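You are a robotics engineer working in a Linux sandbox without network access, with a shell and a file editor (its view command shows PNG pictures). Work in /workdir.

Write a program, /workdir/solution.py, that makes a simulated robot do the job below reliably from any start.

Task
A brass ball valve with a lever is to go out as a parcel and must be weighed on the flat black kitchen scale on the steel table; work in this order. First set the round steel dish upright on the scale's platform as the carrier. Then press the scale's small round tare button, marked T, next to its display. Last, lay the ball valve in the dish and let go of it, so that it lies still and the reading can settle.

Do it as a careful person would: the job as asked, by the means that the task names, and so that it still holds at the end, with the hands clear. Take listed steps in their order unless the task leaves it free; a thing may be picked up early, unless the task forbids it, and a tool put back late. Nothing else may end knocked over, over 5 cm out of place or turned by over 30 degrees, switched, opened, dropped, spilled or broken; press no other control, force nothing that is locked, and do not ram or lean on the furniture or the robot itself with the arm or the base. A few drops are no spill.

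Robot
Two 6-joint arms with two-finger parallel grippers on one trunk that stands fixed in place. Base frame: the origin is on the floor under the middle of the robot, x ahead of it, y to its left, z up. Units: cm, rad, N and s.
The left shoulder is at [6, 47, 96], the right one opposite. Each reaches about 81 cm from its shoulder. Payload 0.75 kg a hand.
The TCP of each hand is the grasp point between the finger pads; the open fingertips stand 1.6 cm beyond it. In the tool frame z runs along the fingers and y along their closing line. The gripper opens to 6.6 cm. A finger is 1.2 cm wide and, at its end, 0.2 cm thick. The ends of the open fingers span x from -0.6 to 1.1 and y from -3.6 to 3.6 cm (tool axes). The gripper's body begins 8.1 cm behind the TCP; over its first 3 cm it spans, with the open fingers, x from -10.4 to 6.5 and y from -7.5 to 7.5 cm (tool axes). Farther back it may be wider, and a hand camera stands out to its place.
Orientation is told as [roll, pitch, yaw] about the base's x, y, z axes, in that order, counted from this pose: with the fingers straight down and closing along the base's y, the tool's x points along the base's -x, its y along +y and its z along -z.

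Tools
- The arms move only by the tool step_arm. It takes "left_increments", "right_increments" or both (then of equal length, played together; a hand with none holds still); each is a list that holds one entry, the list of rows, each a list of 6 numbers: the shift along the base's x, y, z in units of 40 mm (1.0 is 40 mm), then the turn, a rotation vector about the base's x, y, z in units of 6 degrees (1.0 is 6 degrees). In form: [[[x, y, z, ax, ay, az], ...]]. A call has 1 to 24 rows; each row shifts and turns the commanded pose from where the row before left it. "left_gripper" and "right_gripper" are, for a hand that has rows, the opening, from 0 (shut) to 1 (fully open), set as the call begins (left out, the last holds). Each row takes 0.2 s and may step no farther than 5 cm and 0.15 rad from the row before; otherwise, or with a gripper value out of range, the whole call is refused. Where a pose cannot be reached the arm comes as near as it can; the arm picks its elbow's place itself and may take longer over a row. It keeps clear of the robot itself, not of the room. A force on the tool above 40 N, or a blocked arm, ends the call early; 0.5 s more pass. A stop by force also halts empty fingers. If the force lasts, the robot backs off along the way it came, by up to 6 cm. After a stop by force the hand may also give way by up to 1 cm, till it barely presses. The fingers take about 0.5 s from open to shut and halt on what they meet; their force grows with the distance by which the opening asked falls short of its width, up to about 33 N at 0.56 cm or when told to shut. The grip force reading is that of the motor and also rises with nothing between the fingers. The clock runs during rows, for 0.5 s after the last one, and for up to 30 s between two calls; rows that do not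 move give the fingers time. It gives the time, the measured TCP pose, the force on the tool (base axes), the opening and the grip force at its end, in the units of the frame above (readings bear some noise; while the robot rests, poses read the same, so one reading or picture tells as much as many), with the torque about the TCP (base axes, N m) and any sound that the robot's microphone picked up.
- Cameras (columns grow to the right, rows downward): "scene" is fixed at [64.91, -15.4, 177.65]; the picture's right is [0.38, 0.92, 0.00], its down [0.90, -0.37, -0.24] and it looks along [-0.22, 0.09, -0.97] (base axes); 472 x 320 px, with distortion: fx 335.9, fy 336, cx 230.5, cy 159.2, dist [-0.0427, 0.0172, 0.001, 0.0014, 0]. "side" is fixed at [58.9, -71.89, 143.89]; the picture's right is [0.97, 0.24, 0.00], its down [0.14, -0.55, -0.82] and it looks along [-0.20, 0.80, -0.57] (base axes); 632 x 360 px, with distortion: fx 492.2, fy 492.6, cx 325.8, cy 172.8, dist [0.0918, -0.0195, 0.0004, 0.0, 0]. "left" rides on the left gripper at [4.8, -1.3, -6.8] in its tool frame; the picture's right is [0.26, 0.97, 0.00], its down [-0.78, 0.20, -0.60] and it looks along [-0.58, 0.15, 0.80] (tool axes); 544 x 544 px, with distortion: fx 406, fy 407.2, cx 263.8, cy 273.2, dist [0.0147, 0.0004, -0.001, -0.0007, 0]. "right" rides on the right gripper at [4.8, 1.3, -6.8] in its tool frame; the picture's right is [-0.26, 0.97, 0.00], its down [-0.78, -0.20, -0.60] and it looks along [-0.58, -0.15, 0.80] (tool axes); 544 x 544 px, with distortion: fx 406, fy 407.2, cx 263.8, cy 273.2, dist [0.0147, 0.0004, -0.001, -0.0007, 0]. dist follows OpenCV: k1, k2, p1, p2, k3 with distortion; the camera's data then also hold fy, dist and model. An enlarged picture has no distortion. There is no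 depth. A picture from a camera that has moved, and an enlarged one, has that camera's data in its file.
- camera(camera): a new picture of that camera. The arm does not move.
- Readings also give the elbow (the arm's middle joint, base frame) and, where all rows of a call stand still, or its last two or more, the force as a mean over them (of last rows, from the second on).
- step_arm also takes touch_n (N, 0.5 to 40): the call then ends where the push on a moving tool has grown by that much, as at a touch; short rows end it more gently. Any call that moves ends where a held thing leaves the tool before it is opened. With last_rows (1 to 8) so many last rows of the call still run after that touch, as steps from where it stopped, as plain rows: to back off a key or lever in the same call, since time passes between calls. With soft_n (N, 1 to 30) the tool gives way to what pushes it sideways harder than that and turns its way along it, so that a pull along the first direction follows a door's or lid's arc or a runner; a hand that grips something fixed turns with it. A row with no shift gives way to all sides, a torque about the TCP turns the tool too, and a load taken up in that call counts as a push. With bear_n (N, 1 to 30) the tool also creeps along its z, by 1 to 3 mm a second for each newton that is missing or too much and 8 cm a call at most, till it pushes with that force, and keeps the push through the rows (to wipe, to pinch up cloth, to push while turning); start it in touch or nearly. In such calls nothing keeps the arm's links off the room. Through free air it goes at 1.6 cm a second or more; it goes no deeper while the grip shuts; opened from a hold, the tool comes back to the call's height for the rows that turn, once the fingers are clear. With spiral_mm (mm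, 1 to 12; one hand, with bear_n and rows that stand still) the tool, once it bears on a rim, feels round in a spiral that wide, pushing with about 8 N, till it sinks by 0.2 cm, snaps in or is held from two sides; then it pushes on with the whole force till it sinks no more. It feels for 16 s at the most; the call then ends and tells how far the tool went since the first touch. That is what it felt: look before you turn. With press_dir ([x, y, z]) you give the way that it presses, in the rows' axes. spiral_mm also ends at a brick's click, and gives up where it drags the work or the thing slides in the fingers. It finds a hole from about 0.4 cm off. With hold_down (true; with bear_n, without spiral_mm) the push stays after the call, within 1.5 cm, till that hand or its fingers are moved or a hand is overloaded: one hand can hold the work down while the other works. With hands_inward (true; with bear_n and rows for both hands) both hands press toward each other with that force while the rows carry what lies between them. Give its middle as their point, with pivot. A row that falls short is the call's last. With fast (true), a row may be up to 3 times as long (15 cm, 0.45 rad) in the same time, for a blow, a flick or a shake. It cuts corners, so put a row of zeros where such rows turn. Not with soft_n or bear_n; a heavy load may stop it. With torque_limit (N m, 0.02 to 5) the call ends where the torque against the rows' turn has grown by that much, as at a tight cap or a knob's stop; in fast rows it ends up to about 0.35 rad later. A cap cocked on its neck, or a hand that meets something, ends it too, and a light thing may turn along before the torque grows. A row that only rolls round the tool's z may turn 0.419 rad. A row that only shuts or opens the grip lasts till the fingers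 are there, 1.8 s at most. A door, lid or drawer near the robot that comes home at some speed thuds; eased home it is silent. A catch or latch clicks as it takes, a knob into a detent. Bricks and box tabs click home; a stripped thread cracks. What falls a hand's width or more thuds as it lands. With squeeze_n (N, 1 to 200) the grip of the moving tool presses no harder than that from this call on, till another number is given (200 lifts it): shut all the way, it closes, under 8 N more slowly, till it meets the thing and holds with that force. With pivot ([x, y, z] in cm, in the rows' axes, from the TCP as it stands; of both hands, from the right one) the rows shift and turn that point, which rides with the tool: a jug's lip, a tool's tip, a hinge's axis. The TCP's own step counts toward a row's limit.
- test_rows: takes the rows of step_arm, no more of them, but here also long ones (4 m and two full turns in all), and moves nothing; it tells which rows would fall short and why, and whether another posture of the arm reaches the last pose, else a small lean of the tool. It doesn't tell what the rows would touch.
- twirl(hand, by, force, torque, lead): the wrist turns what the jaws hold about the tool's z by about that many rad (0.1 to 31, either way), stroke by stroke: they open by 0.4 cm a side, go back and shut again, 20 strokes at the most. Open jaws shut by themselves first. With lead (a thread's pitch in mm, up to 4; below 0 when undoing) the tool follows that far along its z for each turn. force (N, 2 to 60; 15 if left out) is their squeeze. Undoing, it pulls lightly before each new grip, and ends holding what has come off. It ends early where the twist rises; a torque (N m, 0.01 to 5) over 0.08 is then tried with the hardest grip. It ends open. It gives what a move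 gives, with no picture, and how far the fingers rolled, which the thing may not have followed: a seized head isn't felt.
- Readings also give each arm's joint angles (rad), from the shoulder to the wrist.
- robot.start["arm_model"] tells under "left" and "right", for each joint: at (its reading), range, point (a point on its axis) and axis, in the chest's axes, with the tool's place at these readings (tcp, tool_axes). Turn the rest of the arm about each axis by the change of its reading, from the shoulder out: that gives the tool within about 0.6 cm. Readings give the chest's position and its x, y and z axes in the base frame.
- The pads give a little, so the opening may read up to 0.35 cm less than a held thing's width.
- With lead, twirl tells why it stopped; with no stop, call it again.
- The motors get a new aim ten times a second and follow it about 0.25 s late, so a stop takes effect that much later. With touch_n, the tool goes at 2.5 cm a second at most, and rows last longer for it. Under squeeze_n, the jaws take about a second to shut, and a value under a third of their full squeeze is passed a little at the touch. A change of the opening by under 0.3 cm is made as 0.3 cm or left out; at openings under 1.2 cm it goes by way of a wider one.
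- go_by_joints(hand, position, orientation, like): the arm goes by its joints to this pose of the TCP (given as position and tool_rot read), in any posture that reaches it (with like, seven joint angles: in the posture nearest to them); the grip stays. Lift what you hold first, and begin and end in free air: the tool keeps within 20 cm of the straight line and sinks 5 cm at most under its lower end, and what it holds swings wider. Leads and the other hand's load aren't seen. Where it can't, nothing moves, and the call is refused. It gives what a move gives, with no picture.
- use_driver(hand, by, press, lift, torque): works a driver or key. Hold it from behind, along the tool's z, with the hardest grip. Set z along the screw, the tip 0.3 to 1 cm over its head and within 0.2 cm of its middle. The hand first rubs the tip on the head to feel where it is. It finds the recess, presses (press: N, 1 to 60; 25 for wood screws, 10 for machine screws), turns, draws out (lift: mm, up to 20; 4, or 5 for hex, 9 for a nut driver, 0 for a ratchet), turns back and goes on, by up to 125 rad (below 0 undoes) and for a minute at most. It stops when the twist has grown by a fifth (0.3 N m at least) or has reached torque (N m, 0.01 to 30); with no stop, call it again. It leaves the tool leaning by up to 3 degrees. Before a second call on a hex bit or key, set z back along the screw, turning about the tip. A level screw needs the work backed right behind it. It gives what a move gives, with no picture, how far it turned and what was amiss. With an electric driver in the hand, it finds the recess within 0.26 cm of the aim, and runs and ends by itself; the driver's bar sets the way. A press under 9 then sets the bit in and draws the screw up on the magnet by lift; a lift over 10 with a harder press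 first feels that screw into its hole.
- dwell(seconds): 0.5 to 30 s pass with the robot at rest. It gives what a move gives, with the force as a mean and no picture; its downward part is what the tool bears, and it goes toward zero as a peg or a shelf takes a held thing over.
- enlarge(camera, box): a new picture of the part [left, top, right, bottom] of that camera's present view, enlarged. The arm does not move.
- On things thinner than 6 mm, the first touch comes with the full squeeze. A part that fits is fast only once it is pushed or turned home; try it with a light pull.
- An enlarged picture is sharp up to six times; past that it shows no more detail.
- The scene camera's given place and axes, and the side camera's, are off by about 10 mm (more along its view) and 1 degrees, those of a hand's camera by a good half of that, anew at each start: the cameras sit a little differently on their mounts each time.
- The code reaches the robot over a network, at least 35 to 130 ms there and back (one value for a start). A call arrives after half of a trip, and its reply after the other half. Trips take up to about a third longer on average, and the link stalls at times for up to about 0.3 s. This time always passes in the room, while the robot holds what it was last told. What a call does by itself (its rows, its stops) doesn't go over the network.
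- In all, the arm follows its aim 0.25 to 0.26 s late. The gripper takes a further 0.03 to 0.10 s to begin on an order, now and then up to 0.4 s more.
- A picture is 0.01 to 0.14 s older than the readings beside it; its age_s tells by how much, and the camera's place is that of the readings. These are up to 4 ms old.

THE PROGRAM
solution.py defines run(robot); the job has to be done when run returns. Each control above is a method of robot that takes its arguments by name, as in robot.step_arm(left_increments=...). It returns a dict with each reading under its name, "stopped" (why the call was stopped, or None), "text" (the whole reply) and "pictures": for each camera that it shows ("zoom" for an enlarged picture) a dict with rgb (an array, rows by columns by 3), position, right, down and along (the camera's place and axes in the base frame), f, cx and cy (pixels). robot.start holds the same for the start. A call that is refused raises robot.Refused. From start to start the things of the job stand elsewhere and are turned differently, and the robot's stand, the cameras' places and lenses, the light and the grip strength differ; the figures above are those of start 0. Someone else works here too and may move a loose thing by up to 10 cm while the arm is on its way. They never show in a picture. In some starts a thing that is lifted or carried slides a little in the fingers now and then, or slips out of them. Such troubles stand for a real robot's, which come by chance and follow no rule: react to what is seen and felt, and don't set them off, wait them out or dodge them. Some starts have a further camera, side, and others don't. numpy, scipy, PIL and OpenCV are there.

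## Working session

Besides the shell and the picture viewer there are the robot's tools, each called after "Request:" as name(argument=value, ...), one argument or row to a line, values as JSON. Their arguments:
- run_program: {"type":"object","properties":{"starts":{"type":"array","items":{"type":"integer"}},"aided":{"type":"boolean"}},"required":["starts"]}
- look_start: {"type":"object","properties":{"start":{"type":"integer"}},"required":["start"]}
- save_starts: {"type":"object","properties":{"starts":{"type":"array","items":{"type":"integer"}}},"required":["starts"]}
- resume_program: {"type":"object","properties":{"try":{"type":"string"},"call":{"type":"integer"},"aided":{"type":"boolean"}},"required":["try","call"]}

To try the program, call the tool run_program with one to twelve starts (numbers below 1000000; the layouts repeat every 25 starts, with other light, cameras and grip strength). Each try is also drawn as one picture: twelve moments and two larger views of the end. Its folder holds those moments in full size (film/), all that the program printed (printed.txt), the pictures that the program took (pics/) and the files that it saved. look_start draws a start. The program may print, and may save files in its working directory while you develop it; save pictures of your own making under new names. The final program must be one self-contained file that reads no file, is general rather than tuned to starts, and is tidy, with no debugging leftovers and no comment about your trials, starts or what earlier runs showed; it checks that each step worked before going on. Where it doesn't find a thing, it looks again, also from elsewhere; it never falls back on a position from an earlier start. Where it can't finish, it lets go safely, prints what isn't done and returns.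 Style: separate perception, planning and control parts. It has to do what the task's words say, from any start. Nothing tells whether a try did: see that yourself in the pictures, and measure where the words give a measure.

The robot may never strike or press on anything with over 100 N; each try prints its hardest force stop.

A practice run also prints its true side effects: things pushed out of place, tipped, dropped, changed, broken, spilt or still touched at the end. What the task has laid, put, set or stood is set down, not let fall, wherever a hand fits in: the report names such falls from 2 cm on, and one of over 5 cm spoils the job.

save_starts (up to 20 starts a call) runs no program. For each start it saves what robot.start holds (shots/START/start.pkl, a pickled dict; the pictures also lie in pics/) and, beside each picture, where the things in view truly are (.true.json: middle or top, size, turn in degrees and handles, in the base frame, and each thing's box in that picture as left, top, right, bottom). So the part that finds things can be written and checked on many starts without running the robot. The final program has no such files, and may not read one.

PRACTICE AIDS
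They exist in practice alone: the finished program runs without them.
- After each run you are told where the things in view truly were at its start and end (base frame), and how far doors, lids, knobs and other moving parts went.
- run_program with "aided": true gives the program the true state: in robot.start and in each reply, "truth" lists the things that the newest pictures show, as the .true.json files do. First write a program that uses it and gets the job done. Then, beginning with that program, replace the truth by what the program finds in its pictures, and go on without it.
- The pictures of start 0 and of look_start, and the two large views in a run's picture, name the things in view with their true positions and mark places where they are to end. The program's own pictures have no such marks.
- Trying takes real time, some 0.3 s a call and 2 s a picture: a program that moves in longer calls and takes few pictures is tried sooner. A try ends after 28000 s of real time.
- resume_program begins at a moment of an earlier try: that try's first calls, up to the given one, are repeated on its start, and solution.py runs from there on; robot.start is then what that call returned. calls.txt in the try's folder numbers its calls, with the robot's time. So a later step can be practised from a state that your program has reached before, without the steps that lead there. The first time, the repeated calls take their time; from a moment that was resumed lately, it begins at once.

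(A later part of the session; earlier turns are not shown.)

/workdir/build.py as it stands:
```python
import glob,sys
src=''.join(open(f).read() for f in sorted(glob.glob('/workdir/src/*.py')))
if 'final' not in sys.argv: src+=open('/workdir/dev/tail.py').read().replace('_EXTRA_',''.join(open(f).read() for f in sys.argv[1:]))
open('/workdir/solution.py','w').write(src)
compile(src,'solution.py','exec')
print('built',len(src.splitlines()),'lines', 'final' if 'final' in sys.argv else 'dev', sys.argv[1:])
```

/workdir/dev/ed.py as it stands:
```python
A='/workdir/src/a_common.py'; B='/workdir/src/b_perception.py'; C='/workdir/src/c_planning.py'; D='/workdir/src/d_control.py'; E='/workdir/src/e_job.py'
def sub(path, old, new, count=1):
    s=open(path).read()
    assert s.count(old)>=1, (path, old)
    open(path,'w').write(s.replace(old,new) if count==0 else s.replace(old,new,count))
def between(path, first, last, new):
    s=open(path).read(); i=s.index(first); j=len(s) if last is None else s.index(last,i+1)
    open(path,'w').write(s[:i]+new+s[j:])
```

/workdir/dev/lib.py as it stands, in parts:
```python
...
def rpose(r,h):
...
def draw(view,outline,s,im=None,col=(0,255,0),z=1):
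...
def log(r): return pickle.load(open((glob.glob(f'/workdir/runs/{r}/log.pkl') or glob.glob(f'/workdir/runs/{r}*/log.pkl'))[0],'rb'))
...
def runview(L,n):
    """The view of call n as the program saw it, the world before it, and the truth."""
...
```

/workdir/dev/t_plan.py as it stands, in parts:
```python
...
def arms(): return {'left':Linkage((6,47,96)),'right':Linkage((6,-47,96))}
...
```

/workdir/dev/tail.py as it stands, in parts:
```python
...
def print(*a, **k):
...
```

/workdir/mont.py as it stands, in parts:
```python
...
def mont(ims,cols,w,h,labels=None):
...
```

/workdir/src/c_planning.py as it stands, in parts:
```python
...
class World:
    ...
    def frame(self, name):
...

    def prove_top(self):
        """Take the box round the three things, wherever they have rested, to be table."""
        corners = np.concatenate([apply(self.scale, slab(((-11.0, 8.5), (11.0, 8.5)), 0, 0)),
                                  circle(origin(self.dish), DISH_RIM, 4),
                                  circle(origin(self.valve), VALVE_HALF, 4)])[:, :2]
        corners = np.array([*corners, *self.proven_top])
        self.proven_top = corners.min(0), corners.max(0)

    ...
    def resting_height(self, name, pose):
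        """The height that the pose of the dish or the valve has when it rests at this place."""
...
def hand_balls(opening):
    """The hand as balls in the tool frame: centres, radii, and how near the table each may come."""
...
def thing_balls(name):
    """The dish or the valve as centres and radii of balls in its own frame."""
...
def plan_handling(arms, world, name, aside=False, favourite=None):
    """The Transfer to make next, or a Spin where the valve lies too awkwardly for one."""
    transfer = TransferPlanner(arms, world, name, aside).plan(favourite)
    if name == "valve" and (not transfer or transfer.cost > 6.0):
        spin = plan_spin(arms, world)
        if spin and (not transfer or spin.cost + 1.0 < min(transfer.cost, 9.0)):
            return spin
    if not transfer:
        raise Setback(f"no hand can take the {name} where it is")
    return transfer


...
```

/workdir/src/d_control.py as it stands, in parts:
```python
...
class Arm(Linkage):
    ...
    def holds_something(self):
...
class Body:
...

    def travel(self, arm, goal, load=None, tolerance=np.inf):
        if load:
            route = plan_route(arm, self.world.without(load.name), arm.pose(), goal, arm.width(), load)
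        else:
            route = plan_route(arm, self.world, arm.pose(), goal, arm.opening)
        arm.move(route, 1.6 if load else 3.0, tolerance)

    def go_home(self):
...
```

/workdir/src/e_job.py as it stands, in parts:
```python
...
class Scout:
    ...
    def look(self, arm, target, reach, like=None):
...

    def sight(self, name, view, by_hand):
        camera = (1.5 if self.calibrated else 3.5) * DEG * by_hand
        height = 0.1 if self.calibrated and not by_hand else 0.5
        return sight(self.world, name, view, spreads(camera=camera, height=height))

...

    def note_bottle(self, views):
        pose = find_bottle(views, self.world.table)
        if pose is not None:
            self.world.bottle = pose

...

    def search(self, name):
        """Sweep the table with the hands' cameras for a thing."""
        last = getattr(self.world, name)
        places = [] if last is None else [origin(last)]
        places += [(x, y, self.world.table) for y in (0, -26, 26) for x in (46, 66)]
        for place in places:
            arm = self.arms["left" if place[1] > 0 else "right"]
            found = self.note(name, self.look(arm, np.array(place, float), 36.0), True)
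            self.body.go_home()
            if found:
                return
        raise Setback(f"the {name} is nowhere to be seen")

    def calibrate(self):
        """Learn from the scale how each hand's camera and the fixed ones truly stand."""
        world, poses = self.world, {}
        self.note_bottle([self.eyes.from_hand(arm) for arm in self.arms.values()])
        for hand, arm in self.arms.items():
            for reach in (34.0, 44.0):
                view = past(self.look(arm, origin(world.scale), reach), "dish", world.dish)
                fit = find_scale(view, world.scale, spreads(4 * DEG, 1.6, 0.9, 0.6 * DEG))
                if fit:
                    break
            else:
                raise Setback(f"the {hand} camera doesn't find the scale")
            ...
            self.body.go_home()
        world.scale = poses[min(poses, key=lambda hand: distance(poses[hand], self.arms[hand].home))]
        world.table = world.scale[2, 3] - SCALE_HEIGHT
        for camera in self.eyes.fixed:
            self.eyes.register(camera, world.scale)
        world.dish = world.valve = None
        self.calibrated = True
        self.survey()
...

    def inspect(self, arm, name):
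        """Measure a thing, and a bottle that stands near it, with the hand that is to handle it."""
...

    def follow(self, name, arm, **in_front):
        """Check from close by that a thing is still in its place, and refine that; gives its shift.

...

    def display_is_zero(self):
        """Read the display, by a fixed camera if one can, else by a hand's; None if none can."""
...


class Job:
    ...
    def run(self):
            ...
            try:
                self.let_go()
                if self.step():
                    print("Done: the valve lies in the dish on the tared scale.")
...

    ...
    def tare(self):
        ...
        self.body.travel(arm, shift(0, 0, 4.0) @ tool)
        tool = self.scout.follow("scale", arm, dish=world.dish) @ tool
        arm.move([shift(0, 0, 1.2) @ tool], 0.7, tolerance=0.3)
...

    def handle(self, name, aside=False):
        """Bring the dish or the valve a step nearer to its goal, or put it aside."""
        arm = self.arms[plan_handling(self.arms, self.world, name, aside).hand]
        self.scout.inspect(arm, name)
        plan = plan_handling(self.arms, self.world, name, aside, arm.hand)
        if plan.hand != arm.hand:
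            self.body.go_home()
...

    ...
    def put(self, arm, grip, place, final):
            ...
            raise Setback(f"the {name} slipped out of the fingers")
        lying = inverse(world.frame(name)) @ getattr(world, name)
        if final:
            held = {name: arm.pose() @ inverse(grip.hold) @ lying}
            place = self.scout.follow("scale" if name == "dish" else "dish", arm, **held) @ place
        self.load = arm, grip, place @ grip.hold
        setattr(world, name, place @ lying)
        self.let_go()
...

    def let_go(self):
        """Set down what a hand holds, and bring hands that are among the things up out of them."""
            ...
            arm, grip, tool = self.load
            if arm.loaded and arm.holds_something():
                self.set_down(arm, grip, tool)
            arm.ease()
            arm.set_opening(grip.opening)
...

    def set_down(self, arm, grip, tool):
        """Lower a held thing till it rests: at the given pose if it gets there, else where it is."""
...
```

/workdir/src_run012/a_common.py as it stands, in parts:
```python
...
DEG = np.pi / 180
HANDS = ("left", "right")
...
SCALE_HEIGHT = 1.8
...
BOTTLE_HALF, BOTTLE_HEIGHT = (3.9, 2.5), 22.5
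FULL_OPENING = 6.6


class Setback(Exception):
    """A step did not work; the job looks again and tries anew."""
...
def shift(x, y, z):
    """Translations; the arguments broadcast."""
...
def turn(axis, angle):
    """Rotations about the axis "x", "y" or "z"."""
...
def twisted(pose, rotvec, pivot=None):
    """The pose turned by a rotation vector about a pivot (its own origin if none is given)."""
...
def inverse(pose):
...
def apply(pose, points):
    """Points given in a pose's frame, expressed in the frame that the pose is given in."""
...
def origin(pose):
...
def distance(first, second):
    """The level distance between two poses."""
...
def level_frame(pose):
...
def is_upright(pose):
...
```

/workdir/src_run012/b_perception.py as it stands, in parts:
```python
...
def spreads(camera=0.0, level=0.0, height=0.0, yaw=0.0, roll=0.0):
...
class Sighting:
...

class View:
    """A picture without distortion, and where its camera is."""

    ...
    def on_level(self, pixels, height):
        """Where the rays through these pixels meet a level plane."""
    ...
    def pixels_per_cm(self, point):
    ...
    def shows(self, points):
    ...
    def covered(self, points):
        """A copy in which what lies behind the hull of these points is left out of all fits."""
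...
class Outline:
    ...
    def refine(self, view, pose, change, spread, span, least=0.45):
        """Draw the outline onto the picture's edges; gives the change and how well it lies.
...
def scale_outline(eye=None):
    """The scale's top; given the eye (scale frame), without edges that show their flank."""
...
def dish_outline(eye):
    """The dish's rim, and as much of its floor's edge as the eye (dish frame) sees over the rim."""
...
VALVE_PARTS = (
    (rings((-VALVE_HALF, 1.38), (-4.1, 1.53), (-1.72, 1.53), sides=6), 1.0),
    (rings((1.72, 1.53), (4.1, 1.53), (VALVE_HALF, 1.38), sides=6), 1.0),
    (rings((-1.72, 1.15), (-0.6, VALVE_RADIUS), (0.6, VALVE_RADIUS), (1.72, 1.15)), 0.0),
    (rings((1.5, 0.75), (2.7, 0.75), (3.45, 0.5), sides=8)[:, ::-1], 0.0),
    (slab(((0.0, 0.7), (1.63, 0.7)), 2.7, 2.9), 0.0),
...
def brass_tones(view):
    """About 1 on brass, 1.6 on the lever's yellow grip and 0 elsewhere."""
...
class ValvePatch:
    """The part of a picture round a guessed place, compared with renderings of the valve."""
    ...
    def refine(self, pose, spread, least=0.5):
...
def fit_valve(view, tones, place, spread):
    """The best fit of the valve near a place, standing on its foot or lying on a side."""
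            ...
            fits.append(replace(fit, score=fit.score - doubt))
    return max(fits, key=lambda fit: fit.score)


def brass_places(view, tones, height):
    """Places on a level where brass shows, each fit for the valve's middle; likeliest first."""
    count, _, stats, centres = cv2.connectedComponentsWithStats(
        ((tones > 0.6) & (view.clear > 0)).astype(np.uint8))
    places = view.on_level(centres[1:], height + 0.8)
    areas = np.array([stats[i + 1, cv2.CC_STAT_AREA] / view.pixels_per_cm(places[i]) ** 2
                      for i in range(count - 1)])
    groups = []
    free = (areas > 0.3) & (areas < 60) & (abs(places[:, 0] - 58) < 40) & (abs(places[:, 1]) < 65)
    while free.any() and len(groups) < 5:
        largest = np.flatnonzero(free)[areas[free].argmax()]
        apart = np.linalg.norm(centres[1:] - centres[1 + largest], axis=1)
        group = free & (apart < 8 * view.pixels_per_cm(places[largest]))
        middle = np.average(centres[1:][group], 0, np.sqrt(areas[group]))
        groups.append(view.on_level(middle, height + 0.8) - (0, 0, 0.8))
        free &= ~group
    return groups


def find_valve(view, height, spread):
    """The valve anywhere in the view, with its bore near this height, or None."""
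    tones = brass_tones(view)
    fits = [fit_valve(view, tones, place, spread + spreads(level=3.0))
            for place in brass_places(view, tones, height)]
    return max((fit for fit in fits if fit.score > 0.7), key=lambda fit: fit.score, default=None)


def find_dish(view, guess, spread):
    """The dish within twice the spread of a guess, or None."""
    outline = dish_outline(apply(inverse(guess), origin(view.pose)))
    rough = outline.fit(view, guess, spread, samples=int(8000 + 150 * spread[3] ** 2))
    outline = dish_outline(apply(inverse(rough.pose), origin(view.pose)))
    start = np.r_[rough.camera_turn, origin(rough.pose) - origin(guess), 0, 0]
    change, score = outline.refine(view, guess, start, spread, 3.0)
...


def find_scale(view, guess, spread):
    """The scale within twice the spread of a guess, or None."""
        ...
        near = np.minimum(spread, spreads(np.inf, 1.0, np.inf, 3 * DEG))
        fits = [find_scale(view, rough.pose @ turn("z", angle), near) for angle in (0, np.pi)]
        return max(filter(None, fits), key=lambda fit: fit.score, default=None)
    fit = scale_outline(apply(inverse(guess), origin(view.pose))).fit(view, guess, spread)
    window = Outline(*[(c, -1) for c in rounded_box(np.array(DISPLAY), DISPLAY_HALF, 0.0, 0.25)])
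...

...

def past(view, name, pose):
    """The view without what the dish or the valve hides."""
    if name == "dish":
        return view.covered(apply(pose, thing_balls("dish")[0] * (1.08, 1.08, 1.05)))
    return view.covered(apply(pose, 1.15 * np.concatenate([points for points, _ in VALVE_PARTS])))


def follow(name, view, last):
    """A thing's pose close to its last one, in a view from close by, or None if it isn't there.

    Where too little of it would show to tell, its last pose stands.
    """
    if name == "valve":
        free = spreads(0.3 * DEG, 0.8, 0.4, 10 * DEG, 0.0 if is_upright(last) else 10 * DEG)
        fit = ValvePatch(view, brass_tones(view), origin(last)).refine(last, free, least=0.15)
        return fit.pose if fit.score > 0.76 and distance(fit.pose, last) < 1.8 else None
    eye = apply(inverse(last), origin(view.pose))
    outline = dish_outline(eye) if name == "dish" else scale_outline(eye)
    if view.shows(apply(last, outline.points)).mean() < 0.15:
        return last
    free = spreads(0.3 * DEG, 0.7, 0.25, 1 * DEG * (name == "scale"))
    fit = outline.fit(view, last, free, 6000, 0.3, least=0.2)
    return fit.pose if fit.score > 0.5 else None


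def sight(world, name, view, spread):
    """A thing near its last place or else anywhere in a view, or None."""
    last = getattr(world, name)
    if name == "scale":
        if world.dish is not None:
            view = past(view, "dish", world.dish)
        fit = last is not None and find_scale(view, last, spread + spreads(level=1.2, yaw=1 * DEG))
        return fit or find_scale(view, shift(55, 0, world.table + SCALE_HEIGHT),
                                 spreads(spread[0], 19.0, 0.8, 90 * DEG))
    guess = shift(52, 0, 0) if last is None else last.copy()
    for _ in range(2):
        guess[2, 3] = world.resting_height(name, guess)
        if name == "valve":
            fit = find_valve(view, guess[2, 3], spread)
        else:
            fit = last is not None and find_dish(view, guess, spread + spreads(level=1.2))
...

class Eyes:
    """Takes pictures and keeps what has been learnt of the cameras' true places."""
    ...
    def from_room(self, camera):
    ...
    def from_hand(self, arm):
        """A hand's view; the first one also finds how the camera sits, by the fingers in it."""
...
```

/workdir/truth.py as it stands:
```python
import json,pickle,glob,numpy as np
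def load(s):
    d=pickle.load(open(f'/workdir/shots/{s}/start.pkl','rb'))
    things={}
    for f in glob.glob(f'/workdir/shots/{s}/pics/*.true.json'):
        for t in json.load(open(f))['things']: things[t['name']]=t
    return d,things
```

View /workdir/v/p.png

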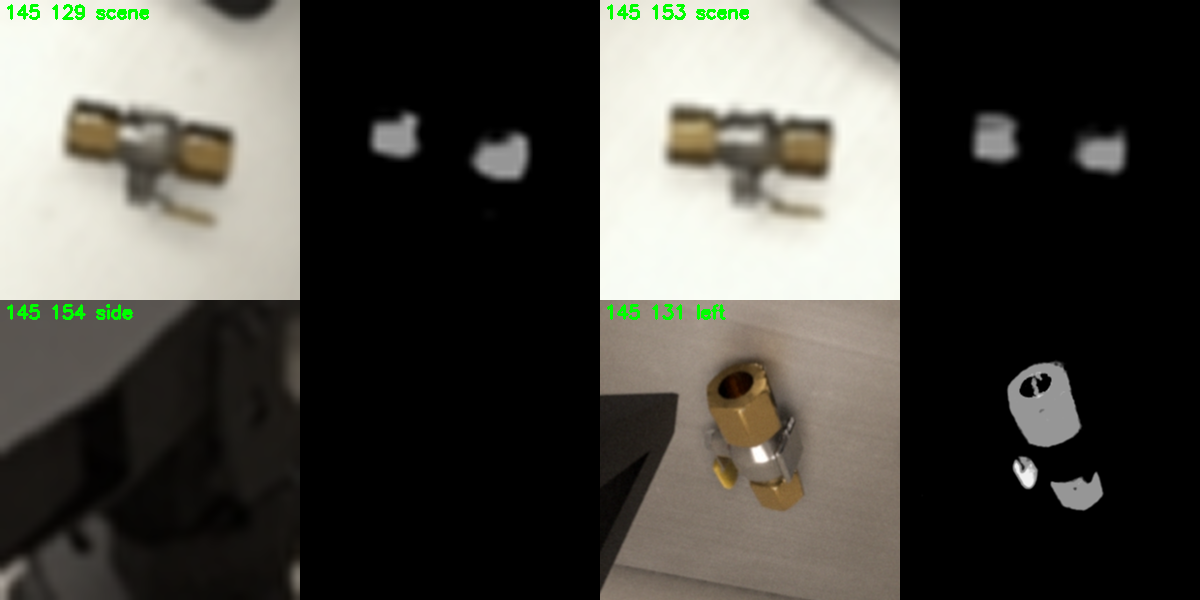

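```bash
cd /workdir && cat > dev/t_sc.py <<'E'
import os; os.environ['OMP_NUM_THREADS']=os.environ['OPENBLAS_NUM_THREADS']='1'
exec(open('/workdir/dev/lib.py').read())
import re
from multiprocessing import Pool
cv2.setNumThreads(1)
def one(r):
    L=log(r); tr=open(f'/workdir/runs/{r}/trace.txt').read(); out=[]; seen=set()
    for n in [int(m) for m in re.findall(r'\[(\d+) \d+s\] +sight\(valve',tr)]:
        if L[n-1][0]!='camera': continue
        v,w,T,cam=runview(L,n); t=T.get('ball valve')
        if not t: continue
        c=np.array(t['centre']); key=(cam,tuple(c.round(0)),tuple((origin(v.pose)/3).round(0)))
        if key in seen: continue
        seen.add(key)
        tones=brass_tones(v); sp=spreads(1.5*DEG*(cam in HANDS),3.0,0.5 if cam in HANDS else 0.1)
        h=w.resting_height('valve',shift(*c)) if w.scale is not None else 86.75
        fits=[fit_valve(v,tones,p,sp) for p in brass_places(v,tones,h)]
        good=[f.score for f in fits if distance(f.pose,shift(*c))<4]
        bad=[(float(f.score),origin(f.pose).round(0).tolist(),float(distance(f.pose,shift(*c)))) for f in fits if distance(f.pose,shift(*c))>=4]
        out.append((r,n,'hand' if cam in HANDS else cam,t['tilt']>30,h>88.5,max(good,default=0),bad,bool(v.shows(c))))
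    return out
if __name__=='__main__':
    rs=[os.path.basename(p) for a in sys.argv[1:] for p in sorted(glob.glob('/workdir/runs/'+a))]
    with Pool(2) as P: R=sum(P.map(one,rs,1),[])
    pickle.dump(R,open('/workdir/v/sc.pkl','wb'))
    for cam in ('scene','side','hand'):
        for side in (False,True):
            for dish in (False,True):
                s=np.sort([x[5] for x in R if x[2]==cam and x[3]==side and x[4]==dish and x[7]])
                if len(s): print(cam,'onside' if side else 'upright','raised' if dish else 'table',len(s),'lowest',s[:7],'median %.2f'%np.median(s))
        b=sorted([(y[0],y[1],round(y[2]),x[0][-3:],x[1]) for x in R if x[2]==cam for y in x[6]],reverse=True)
        print(cam,'false:',[(round(a,2),*r) for a,*r in b[:9]])
        print(cam,'false within 20:',[(round(a,2),*r) for a,*r in b if r[1]<20][:5])
E
timeout 575 python dev/t_sc.py '015_*' '014_*' '012_start11*'
```

```text
scene upright table 80 lowest [0.   0.   0.65 0.7  0.71 0.73 0.73] median 0.90
scene upright raised 22 lowest [0.62 0.71 0.73 0.74 0.77 0.81 0.82] median 0.88
scene onside table 9 lowest [0.   0.67 0.71 0.74 0.78 0.8  0.81] median 0.78
scene onside raised 10 lowest [0.61 0.64 0.71 0.73 0.76 0.76 0.76] median 0.76
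scene false: [(0.97, [80.0, -17.0, 87.0], 4, '113', 3), (0.57, [35.0, 8.0, 87.0], 4, '118', 97), (0.49, [70.0, -62.0, 90.0], 72, '146', 148), (0.48, [71.0, -65.0, 87.0], 68, '146', 131), (0.48, [70.0, -62.0, 90.0], 70, '146', 181), (0.47, [71.0, -66.0, 87.0], 57, '146', 3), (0.36, [73.0, -62.0, 87.0], 67, '121', 109), (0.34, [65.0, -67.0, 90.0], 79, '112', 138), (0.34, [73.0, -59.0, 87.0], 52, '116', 14)]
scene false within 20: [(0.97, [80.0, -17.0, 87.0], 4, '113', 3), (0.57, [35.0, 8.0, 87.0], 4, '118', 97), (0.25, [46.0, 4.0, 87.0], 4, '142', 165)]
side upright table 3 lowest [0.95 0.95 0.95] median 0.95
side upright raised 1 lowest [0.9] median 0.90
side onside table 2 lowest [0 0] median 0.00
side onside raised 2 lowest [0.77 0.85] median 0.81
side false: [(0.73, [72.0, -57.0, 87.0], 72, '145', 154), (0.61, [70.0, -59.0, 87.0], 72, '142', 166), (0.45, [68.0, -61.0, 87.0], 73, '144', 97), (0.45, [49.0, 6.0, 87.0], 5, '142', 166), (0.43, [68.0, -50.0, 87.0], 64, '118', 98), (0.32, [68.0, -50.0, 90.0], 79, '143', 164), (0.27, [68.0, -47.0, 90.0], 67, '139', 282), (0.15, [47.0, -58.0, 90.0], 77, '139', 282)]
side false within 20: [(0.45, [49.0, 6.0, 87.0], 5, '142', 166)]
hand upright table 63 lowest [0.9  0.9  0.9  0.9  0.9  0.91 0.91] median 0.96
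hand upright raised 3 lowest [0.95 0.95 0.97] median 0.95
hand onside table 10 lowest [0.83 0.85 0.86 0.86 0.91 0.91 0.91] median 0.91
hand onside raised 4 lowest [0.85 0.9  0.9  0.9 ] median 0.90
hand false: [(0.93, [73.0, -59.0, 87.0], 73, '144', 99), (0.86, [68.0, -52.0, 87.0], 58, '123', 104), (0.82, [77.0, -59.0, 87.0], 76, '145', 256), (0.79, [75.0, -58.0, 87.0], 75, '145', 242), (0.79, [77.0, -70.0, 87.0], 74, '122', 120), (0.78, [75.0, -70.0, 87.0], 77, '101', 86), (0.78, [75.0, -68.0, 87.0], 77, '101', 188), (0.78, [75.0, -57.0, 87.0], 74, '145', 213), (0.77, [74.0, -55.0, 87.0], 64, 't23', 102)]
hand false within 20: []
```

```bash
cd /workdir && python dev/calls.py 015_start139 left dish 139-146 | cut -c1-150; grep -h -A3 "> put(.*valve.*True" runs/01[245]*/trace.txt | grep "follow(dish" | sed -E 's/.*-> //; s/\(.*s\)//' | cut -c1-110 | awk '{printf "%s;  ", $0; if (NR%1==0) print ""}' | sed -E 's/ +/ /g; s/yaw -?[0-9.]+//g; s/tilt 0//g' | head -50
```

```text
139 step_arm 6 t 288.4 [45.12, 3.81, 90.23] w 2.88 gf 32.9 F [-1.6, 0.0, -10.3] ([54.1, 19.3, 88.9], 171.0, 0)  
140 step_arm 19 t 292.9 [53.57, 15.78, 95.65] w 2.55 gf 33.3 F [-23.2, 8.2, -2.5] ([57.9, 19.8, 88.9], 155.0, 0)  
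141 step_arm 2 t 293.8 [53.89, 16.17, 95.29] w 2.55 gf 32.6 F [-23.6, 8.3, -3.1] ([57.9, 19.8, 88.9], 155.0, 0)  
142 camera 0 t 293.8 [53.89, 16.17, 95.29] w 2.55 gf 32.6 F [-23.6, 8.3, -3.1] ([57.9, 19.8, 88.9], 155.0, 0)  
143 step_arm 2 t 294.9 [54.02, 16.2, 94.86] w 2.55 gf 33.0 F [3.9, -3.3, 6.7] ([57.9, 19.8, 88.9], 155.0, 0)  
144 step_arm 2 t 295.8 [54.02, 16.26, 94.49] w 2.55 gf 33.1 F [0.8, -1.5, 7.1] ([57.9, 19.8, 88.9], 155.0, 0)  
145 step_arm 2 t 296.8 [54.05, 16.35, 94.07] w 2.55 gf 33.5 F [5.8, -3.4, 6.7] ([57.9, 19.8, 88.9], 155.0, 0)  
146 step_arm 2 t 297.8 [54.09, 16.38, 93.79] w 2.55 gf 33.3 F [2.7, -2.3, 6.5] ([57.9, 19.8, 88.9], 155.0, 0)  

[-0.24 -0.74 0. ]   [58.59 6.61 87.15]  | true [58.6, 7.3, 88.9]  ; 
[-0.24 0.03 0. ]   [54.86 11.56 86.42]  | true [54.3, 11.2, 88.9]  ; 
[-0.18 0.12 0. ]   [50.31 13.78 87.09]  | true [50.1, 13.3, 88.9]  ; 
[0.57 0.72 0. ]   [53.88 15.09 87.71]  | true [53.8, 15.0, 88.9]  ; 
[-0.2 0.42 0. ]   [57.99 21.95 86.8 ]  | true [58.2, 21.5, 88.9]  ; 
[-0.07 0.19 0. ]   [53.84 10.31 87.23]  | true [54.2, 11.1, 88.9]  ; 
[-0.2 0.24 0. ]   [53.56 18.77 86.98]  | true [53.7, 18.8, 88.9]  ; 
[-0.25 -0.15 0. ]   [53.77 15.44 86.95]  | true [53.6, 15.6, 88.9]  ; 
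[0. 0. 0.]   [50.07 17.78 86.7 ]  | true [50.1, 17.7, 88.9]  ; 
[-0.16 -0.12 0. ]   [54.8 22.34 86.93]  | true [54.9, 22.3, 88.9]  ; 
[-0.39 -0.07 0. ]   [53.55 27.84 87.08]  | true [53.7, 28.1, 88.9]  ; 
[-0.28 0.08 0. ]   [54.22 23.82 86.99]  | true [54.4, 23.9, 88.9]  ; 
[-0.04 0.2 0. ]   [53.91 11.05 87.13]  | true [54.2, 11.3, 88.9]  ; 
[111 204s] follow(dish, left) RAISED | true [61.4, 17.1, 88.9]  ; 
[-0.21 0.15 0. ]   [54.12 13.68 87.1 ]  | true [54.3, 13.7, 88.9]  ; 
[0.1 0.42 0. ]   [53.99 9.07 86.98]  | true [54.1, 9.0, 88.9]  ; 
[ 0.31 -0.41 0. ]   [60.47 6.82 87.25]  | true [59.9, 7.7, 88.9]  ; 
[-0.26 0.17 0. ]   [52.96 27.58 86.7 ]  | true [53.2, 27.2, 88.9]  ; 
[-0.03 0.26 0. ]   [53.95 7.45 87.07]  | true [54.1, 7.4, 88.9]  ; 
[-0.61 -0.39 0. ]   [61.63 7.9 87.27]  | true [61.9, 8.1, 88.9]  ; 
[0. 0. 0.]   [60.02 19.05 86.62]  | true [59.8, 18.7, 88.9]  ; 
[-0.27 -0.05 0. ]   [54.23 2.71 86.13]  | true [54.2, 2.6, 88.9]  ; 
[-0.35 -0.07 0. ]   [53.8 11.14 87.16]  | true [54.0, 11.3, 88.9]  ; 
[-0.11 0.12 0. ]   [59.84 18.51 86.75]  | true [59.8, 18.1, 88.9]  ; 
[0.15 0.2 0. ]   [53.87 9. 87.19]  | true [53.9, 8.9, 88.9]  ; 
[0. 0. 0.]   [53.96 19.14 86.76]  | true [57.9, 19.8, 88.9]  ; 
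[0. 0. 0.]   [53.85 18.9 86.77]  | true [54.0, 19.1, 88.9]  ; 
[0. 0. 0.]   [50.61 18.76 86.73]  | true [50.6, 18.7, 88.9]  ; 
[-0.45 -0.09 0. ]   [53.59 21.6 86.92]  | true [53.8, 21.6, 88.9]  ; 
[0. 0. 0.]   [54.2 28.04 86.63]  | true [54.0, 28.4, 88.9]  ; 
[-0.35 0.25 0. ]   [53.58 23.87 86.98]  | true [53.8, 23.9, 88.9]  ; 
[0.38 0.25 0. ]   [53.66 7.2 87.14]  | true [53.5, 7.2, 88.9]  ; 
```

```bash
cd /workdir && cat > dev/t_blind.py <<'E'
exec(open('/workdir/dev/lib.py').read())
import re
ims=[];lab=[]
for p in sorted(glob.glob('/workdir/runs/01[245]_*/trace.txt')):
    r=p.split('/')[-2]; tr=open(p).read()
    ns=[int(m) for m in re.findall(r'\[(\d+) \d+s\] +follow\(dish, \w+\) -> \[0. 0. 0.\]',tr)]
    if not ns: continue
    L=log(r)
    for n in ns:
        v,w,T,cam=runview(L,n); x=L[n-1][1]
        if not x['load'] or x['load']['name']!='valve': continue
        P=twisted(rpose(x['state'],cam),x['skew'][cam]); held=P@inverse(x['load']['hold'])@inverse(w.frame('valve'))@w.valve
        v2=past(v,'valve',held); o=dish_outline(apply(inverse(w.dish),origin(v.pose)))
        print(r,n,'shown %.2f / %.2f'%(v2.shows(apply(w.dish,o.points)).mean(),v.shows(apply(w.dish,o.points)).mean()),'lean %.0f'%(np.arccos(-P[2,2])/DEG),origin(x['load']['hold']))
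        ims.append(draw(v2,o,Sighting(w.dish,np.zeros(3),0))); lab.append(f'{r[-3:]} {n}')
cv2.imwrite('/workdir/v/p.png',mont(ims[:6],3,480,480,lab[:6]))
E
python dev/t_blind.py
```

```text
012_start116 92 shown 0.14 / 0.35 lean 14 [-0.1   0.    0.64]
014_start123 113 shown 0.14 / 0.38 lean 28 [-0.06  0.    0.65]
015_start139 142 shown 0.04 / 0.36 lean 28 [-2.89 -0.    0.65]
015_start139 269 shown 0.07 / 0.35 lean 28 [-2.89 -0.    0.65]
015_start141 133 shown 0.10 / 0.38 lean 7 [-0.18  0.    0.63]
015_start143 144 shown 0.10 / 0.39 lean 14 [-3.05  0.    0.64]
```

View /workdir/v/p.png

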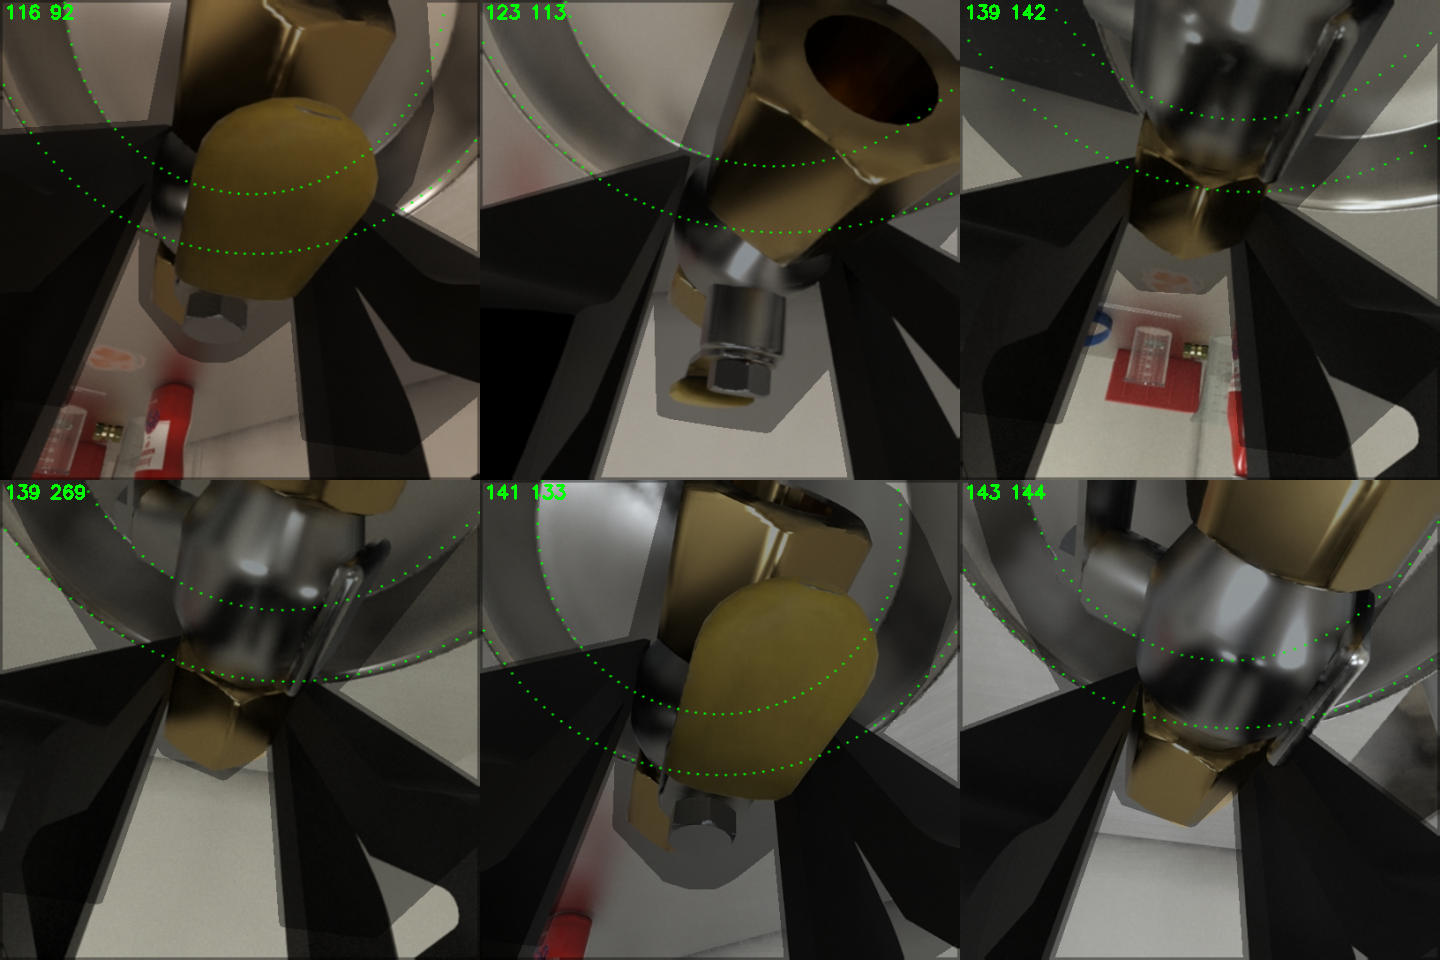

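```bash
cd /workdir && cat > dev/t_side.py <<'E'
exec(open('/workdir/dev/lib.py').read())
import re
rng=np.random.default_rng(0); good=[];bad=[]
for p in sorted(glob.glob('/workdir/runs/015_*/trace.txt'))+['/workdir/runs/012_start119/trace.txt']:
    r=p.split('/')[-2]; tr=open(p).read(); L=log(r)
    for n in [int(m) for m in re.findall(r'\[(\d+) \d+s\] +follow\(valve',tr)]:
        v,w,T,cam=runview(L,n); t=T['ball valve']
        if is_upright(w.valve) or distance(w.valve,shift(*t['centre']))>3: continue
        free=spreads(0.3*DEG,0.8,0.4,10*DEG,10*DEG); tones=brass_tones(v)
        f=ValvePatch(v,tones,origin(w.valve)).refine(w.valve,free,least=0.15)
        good.append((round(float(f.score),2),r[-3:],n,round(float(distance(f.pose,w.valve)),1)))
        for k in range(6):
            a=rng.uniform(0,6.3); d=rng.uniform(3,8); last=shift(d*np.cos(a),d*np.sin(a),0)@w.valve
            f=ValvePatch(v,tones,origin(last)).refine(last,free,least=0.15)
            if distance(f.pose,last)<1.8: bad.append(round(float(f.score),2))
print(sorted(good)); print(sorted(bad)[-12:],len(bad))
E
python dev/t_side.py
```

```text
[(0.55, '139', 183, 0.2), (0.57, '139', 177, 0.2), (0.7, '139', 134, 0.7), (0.72, '139', 185, 0.2), (0.74, '139', 125, 0.6), (0.74, '139', 256, 0.2), (0.76, '139', 242, 0.1), (0.82, '139', 167, 1.3), (0.83, '139', 136, 0.1), (0.83, '139', 262, 0.1), (0.88, '146', 155, 0.2), (0.89, '139', 165, 0.3), (0.9, '144', 123, 0.0), (0.92, '145', 133, 0.1), (0.92, '145', 135, 0.1), (0.92, '146', 153, 0.3), (0.93, '119', 105, 0.1), (0.93, '119', 107, 0.0), (0.93, '119', 140, 0.1), (0.93, '144', 121, 0.1), (0.94, '119', 121, 0.1), (0.94, '119', 123, 0.1), (0.94, '119', 138, 0.2), (0.94, '142', 174, 0.4), (0.94, '142', 176, 0.0), (0.95, '143', 139, 0.1), (0.96, '143', 137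, 0.2), (0.97, '139', 244, 0.1), (0.97, '139', 264, 0.1)]
[0.58, 0.58, 0.58, 0.59, 0.59, 0.59, 0.6, 0.6, 0.62, 0.67, 0.67, 0.7] 118
```

```bash
cd /workdir && python dev/t_v.py 015_start139:177,256,242,125 | cut -c1-200
```

```text
015_start139 177 left true [56.2 17.3 89.8] 163.0 106 [([61.4, 13.9, 89.7], -74, -117, 0.69)]
015_start139 256 left true [42.7  1.4 86.5] 166.0 107 [([41.2, 2.1, 86.3], -12, 0, 0.75)]
015_start139 242 left true [42.5  1.5 86.5] 165.0 106 [([41.0, 2.2, 86.3], -15, 0, 0.74)]
015_start139 125 left true [46.1  7.6 87.3] 63.0 90 [([46.5, 9.0, 86.6], -107, 0, 0.52)]
```

View /workdir/v/p.png

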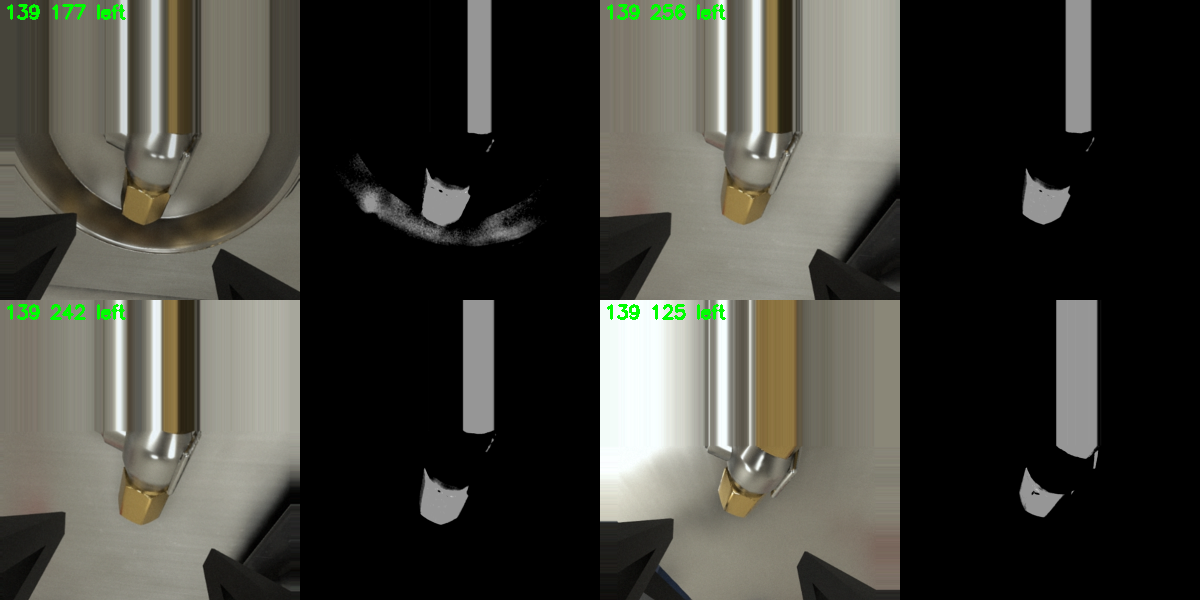

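```bash
cd /workdir && python - <<'E'
exec(open('dev/ed.py').read())
sub(A,'''FULL_OPENING = 6.6
''','''FULL_OPENING = 6.6
STRAY = 17.0  # how far from its last place a thing is sought that has been moved or has fallen
''')
between(B,'def brass_places','def find_dish','''def brass_places(view, tones, height):
    """Places on a level where brass shows, each fit for the valve's middle; likeliest first."""
    count, _, stats, centres = cv2.connectedComponentsWithStats(
        ((tones > 0.6) & (view.clear > 0)).astype(np.uint8))
    places = view.on_level(centres[1:], height + 0.8)
    areas = np.array([stats[i + 1, cv2.CC_STAT_AREA] / view.pixels_per_cm(places[i]) ** 2
                      for i in range(count - 1)])
    groups = []
    free = (areas > 0.3) & (areas < 60) & (abs(places[:, 0] - 58) < 40) & (abs(places[:, 1]) < 65)
    while free.any() and len(groups) < 8:
        largest = np.flatnonzero(free)[areas[free].argmax()]
        apart = np.linalg.norm(centres[1:] - centres[1 + largest], axis=1)
        group = free & (apart < 8 * view.pixels_per_cm(places[largest]))
        middle = np.average(centres[1:][group], 0, np.sqrt(areas[group]))
        groups.append(view.on_level(middle, height + 0.8) - (0, 0, 0.8))
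        free &= ~group
    return groups


def find_valve(view, guess, spread, anywhere):
    """The valve near a guess, or anywhere at its height, or None.

    Other brass fittings resemble it, so a fit has to be better where nothing tells its place.
    It may be worse in a coarse picture, where the lever can lose its colour.
    """
    tones, coarse = brass_tones(view), view.pixels_per_cm(origin(guess)) < 6.5
    fits = [fit_valve(view, tones, place, spread + spreads(level=3.0))
            for place in brass_places(view, tones, guess[2, 3])
            if anywhere or distance(shift(*place), guess) < STRAY]
    return best_of(fits, 0.78 if anywhere else 0.55 if coarse else 0.7)


''')
sub(B,'''class View:
''','''def best_of(fits, least=0.0):
    """The Sighting with the best score, if that is above the least; else None."""
    return max((fit for fit in fits if fit and fit.score > least), key=lambda fit: fit.score,
               default=None)


class View:
''')
sub(B,'''        fits = [find_scale(view, rough.pose @ turn("z", angle), near) for angle in (0, np.pi)]
        return max(filter(None, fits), key=lambda fit: fit.score, default=None)
''','''        return best_of(find_scale(view, rough.pose @ turn("z", way), near) for way in (0, np.pi))
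''')
sub(B,'''    return max(fits, key=lambda fit: fit.score)
''','''    return best_of(fits)
''')
between(B,'def past(view','class Eyes','''def past(view, name, pose):
    """The view without what the dish, the valve or a hand hides."""
    if name == "dish":
        points = thing_balls("dish")[0] * (1.08, 1.08, 1.05)
    elif name == "valve":
        points = 1.15 * np.concatenate([part for part, _ in VALVE_PARTS])
    else:
        centres, radii, _ = hand_balls(FULL_OPENING)
        points = np.concatenate([centres + np.outer(radii, way) for way in (*np.eye(3), *-np.eye(3))])
    return view.covered(apply(pose, points))


def outline_in(view, name, pose):
    eye = apply(inverse(pose), origin(view.pose))
    return dish_outline(eye) if name == "dish" else scale_outline(eye)


def can_follow(name, view, last):
    """Whether enough of a thing would show in a view to tell if it is still there."""
    if name == "valve":
        return True
    return view.shows(apply(last, outline_in(view, name, last).points)).mean() > 0.15


def follow(name, view, last):
    """A thing's pose close to its last one, or None if it isn't there."""
    if name == "valve":
        free = spreads(0.3 * DEG, 0.8, 0.4, 10 * DEG, 0.0 if is_upright(last) else 10 * DEG)
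        fit = ValvePatch(view, brass_tones(view), origin(last)).refine(last, free, least=0.1)
        return fit.pose if fit.score > 0.76 and distance(fit.pose, last) < 1.8 else None
    free = spreads(0.3 * DEG, 0.7, 0.25, 1 * DEG * (name == "scale"))
    fit = outline_in(view, name, last).fit(view, last, free, 6000, 0.3, least=0.2)
    return fit.pose if fit.score > 0.5 else None


def sight(world, name, view, spread, target=None):
    """A thing in a view, or None: sought round a target or its last place, or failing both, anywhere."""
    last = getattr(world, name)
    anywhere = last is None and target is None
    guess = shift(53, 0, 0) if anywhere else last.copy() if target is None else shift(*target)
    wide = 20.0 if anywhere else STRAY / 2
    if name == "scale":
        if world.dish is not None:
            view = past(view, "dish", world.dish)
        guess[2, 3] = world.table + SCALE_HEIGHT
        fit = last is not None and find_scale(view, last, spread + spreads(level=1.2, yaw=1 * DEG))
        return fit or find_scale(view, guess, spreads(spread[0], wide, 0.8, 90 * DEG))
    for _ in range(2):
        guess[2, 3] = world.resting_height(name, guess)
        if name == "valve":
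            fit = find_valve(view, guess, spread, anywhere)
        else:
            fit = (find_dish(view, guess, spread + spreads(level=1.2))
                   or find_dish(view, guess, spread + spreads(level=wide)))
        if not fit or abs(world.resting_height(name, fit.pose) - guess[2, 3]) < 0.5:
            break
        guess = fit.pose.copy()
    return fit


''')
between(E,'    def sight(self','    def note_bottle','''    def sight(self, name, view, by_hand, target=None):
        camera = (1.5 if self.calibrated else 3.5) * DEG * by_hand
        height = 0.1 if self.calibrated and not by_hand else 0.5
        return sight(self.world, name, view, spreads(camera=camera, height=height), target)

    def note(self, name, view, by_hand, target=None):
        """Look for a thing in a view and keep its place; tells whether it was found."""
        fit = self.sight(name, view, by_hand, target)
        if fit:
            setattr(self.world, name, fit.pose)
        return bool(fit)

''')
between(E,'    def search(self','    def calibrate','''    def search(self, name):
        """Sweep the table with the hands' cameras for a thing, beginning at its last place."""
        last = getattr(self.world, name)
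        places = [] if last is None else [origin(last)]
        places += [np.array((x, y, self.world.table)) for y in (0, -22, 22) for x in (46, 66)]
        for place in places:
            view = self.look(self.body.nearest_arm(shift(*place)), place, 36.0)
            found = self.note(name, view, True, place)
            self.body.go_home()
            if found:
                return
        raise Setback(f"the {name} is nowhere to be seen")

''')
sub(E,'''        world.scale = poses[min(poses, key=lambda hand: distance(poses[hand], self.arms[hand].home))]
''','''        world.scale = poses[self.body.nearest_arm(world.scale).hand]
''')
sub(E,'''        world.dish = world.valve = None
''','''        world.dish = None
''')
between(E,'    def follow(self','    def display_is_zero','''    def views_beside(self, arm):
        """The hand's view, then those of the fixed cameras past that hand."""
        yield self.eyes.from_hand(arm)
        for camera in self.eyes.fixed:
            yield past(self.eyes.from_room(camera), "hand", arm.pose())

    def follow(self, name, arm, in_front=None):
        """Check that a thing near the hand is still in its place, and refine that; gives its shift.

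        in_front is the name and pose of a thing that hides a part of it. A thing that was missed
        at a place before, and has been found there again since, is taken to be there.
        """
        last = getattr(self.world, name)
        views = (past(view, *in_front) if in_front else view for view in self.views_beside(arm))
        view = next((view for view in views if can_follow(name, view, last)), None)
        pose = follow(name, view, last) if view else last
        if pose is None:
            if name in self.missed and distance(self.missed[name], last) < 2.0:
                return np.eye(4)
            self.missed[name] = last
            raise Setback(f"the {name} has been moved")
        setattr(self.world, name, pose)
        return shift(*(origin(pose) - origin(last))[:2], 0)

''')
sub(E,'self.scout.follow("scale", arm, dish=world.dish)','self.scout.follow("scale", arm, ("dish", world.dish))')
between(E,'        arm = self.arms[plan_handling(','        if plan.hand != arm.hand','''        plan = plan_handling(self.arms, self.world, name, aside)
        arm = self.arms[plan.hand] if plan else self.body.nearest_arm(getattr(self.world, name))
        self.scout.inspect(arm, name)
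        plan = plan_handling(self.arms, self.world, name, aside, arm.hand)
        if not plan:
            raise Setback(f"no hand can take the {name} where it is")
''')
sub(C,'''    if not transfer:
        raise Setback(f"no hand can take the {name} where it is")
''','')
sub(C,'''"""The Transfer to make next, or a Spin where the valve lies too awkwardly for one."""''','''"""The Transfer to make next, a Spin where the valve lies too awkwardly for one, or None."""''')
sub(D,'''    def travel(self, arm, goal''','''    def nearest_arm(self, pose):
        return min(self.arms.values(), key=lambda arm: distance(pose, shift(*arm.shoulder)))

    def travel(self, arm, goal''')
sub(C,'''    def prove_top(self)''','''    def carried_to(self, name, frame):
        """A thing's pose if it lies as it does now, but with its level frame here."""
        return frame @ inverse(self.frame(name)) @ getattr(self, name)

    def leave_under(self, name, frame):
        """Take a carried thing to have come to rest straight below this frame."""
        pose = self.carried_to(name, level_frame(frame))
        pose[2, 3] = self.resting_height(name, pose)
        setattr(self, name, pose)

    def prove_top(self)''')
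between(E,'        lying = inverse(world.frame(name))','        self.let_go()\n        if final','''        if final:
            held = name, world.carried_to(name, arm.pose() @ inverse(grip.hold))
            place = self.scout.follow("scale" if name == "dish" else "dish", arm, held) @ place
        self.load = arm, grip, place @ grip.hold
''')
sub(E,'''            if arm.loaded and arm.holds_something():
                self.set_down(arm, grip, tool)
''','''            if arm.loaded:
                if arm.holds_something():
                    self.set_down(arm, grip, tool)
                self.world.leave_under(grip.name, arm.pose() @ inverse(grip.hold))
''')
E
python build.py; grep -n "latest" src/*.py; sed -i 's/least=0.15/least=0.1/g' dev/t_side.py; python dev/t_side.py; cat dev/t_fv.py | head -30
```

```text
built 1793 lines dev []
src/b_perception.py:544:        self.latest = {}
src/b_perception.py:554:        self.latest[camera] = self.corrected(camera, self.robot.camera(camera=camera)["pictures"][camera])
src/b_perception.py:555:        return self.latest[camera]
src/b_perception.py:559:        whole = self.latest[camera]
src/e_job.py:86:        self.note_bottle([*self.eyes.latest.values(), *map(self.eyes.from_hand, self.arms.values())])
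src/e_job.py:125:        for camera in self.eyes.latest:
[(0.71, '139', 177, 0.2), (0.71, '139', 183, 0.2), (0.78, '139', 185, 0.2), (0.79, '139', 125, 0.6), (0.8, '139', 134, 0.7), (0.82, '139', 167, 1.3), (0.83, '139', 136, 0.1), (0.88, '146', 155, 0.2), (0.89, '139', 165, 0.3), (0.9, '144', 123, 0.0), (0.92, '145', 133, 0.1), (0.92, '145', 135, 0.1), (0.92, '146', 153, 0.3), (0.93, '119', 105, 0.1), (0.93, '119', 107, 0.0), (0.93, '119', 140, 0.1), (0.93, '144', 121, 0.1), (0.94, '119', 121, 0.1), (0.94, '119', 123, 0.1), (0.94, '119', 138, 0.2), (0.94, '139', 256, 0.2), (0.94, '142', 174, 0.4), (0.94, '142', 176, 0.0), (0.95, '139', 242, 0.1), (0.95, '139', 262, 0.1), (0.95, '143', 139, 0.1), (0.96, '143', 137, 0.2), (0.97, '139', 244, 0.1), (0.97, '139', 264, 0.1)]
[0.58, 0.58, 0.58, 0.59, 0.59, 0.59, 0.6, 0.6, 0.62, 0.67, 0.67, 0.7] 118
exec(open('/workdir/dev/t_follow.py').read().split("def cases")[0])
def near(pat,name,reach,loaded=False):
    for r in sorted(glob.glob('/workdir/runs/'+pat)):
        r=r.split('/')[-1]; T={}
        for nm,x in log(r):
            for t in x.get('truth',[]): T[t['name']]=t
            if nm=='camera' and x['args']['camera'] in HANDS and x['world'][name] is not None and x['args']['camera'] in x['mounts'] and bool(x.get('load'))==loaded:
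                v,P=handview(x)
                if np.linalg.norm(origin(P)-origin(x['world'][name]))<reach: yield r,x,v,P,dict(T)
if __name__=='__main__':
    ims=[];lab=[];seen=set()
    for r,x,v,P,T in near(sys.argv[1],'valve',9.5):
        last=x['world']['valve']; free=spreads(0.3*DEG,.8,.4,10*DEG,0 if is_upright(last) else 10*DEG)
        f=ValvePatch(v,brass_tones(v),origin(last)).refine(last,free,.15); t=T['ball valve']
        print(r,x['n'],'score %.2f'%f.score,'moved',origin(f.pose)-origin(last),'%.0f'%((heading(f.pose)-heading(last))/DEG),'true-last',np.array(t['centre'][:2])-origin(last)[:2])
        k=(r,tuple(np.round(origin(last)/4)))
        if f.score<0.78 and k not in seen:
            seen.add(k); ims.append(drawvalve(v,f,crop=False)); ims.append(np.dstack([(brass_tones(v)*150).astype(np.uint8)]*3)); lab+=['%s %d'%(r,x['n'])]*2
    if ims: cv2.imwrite('/workdir/v/p.png',np.vstack([np.hstack([cv2.resize(i,(330,330)) for i in ims[k::2][:4]]) for k in (0,1)])); print(lab[::2])
```

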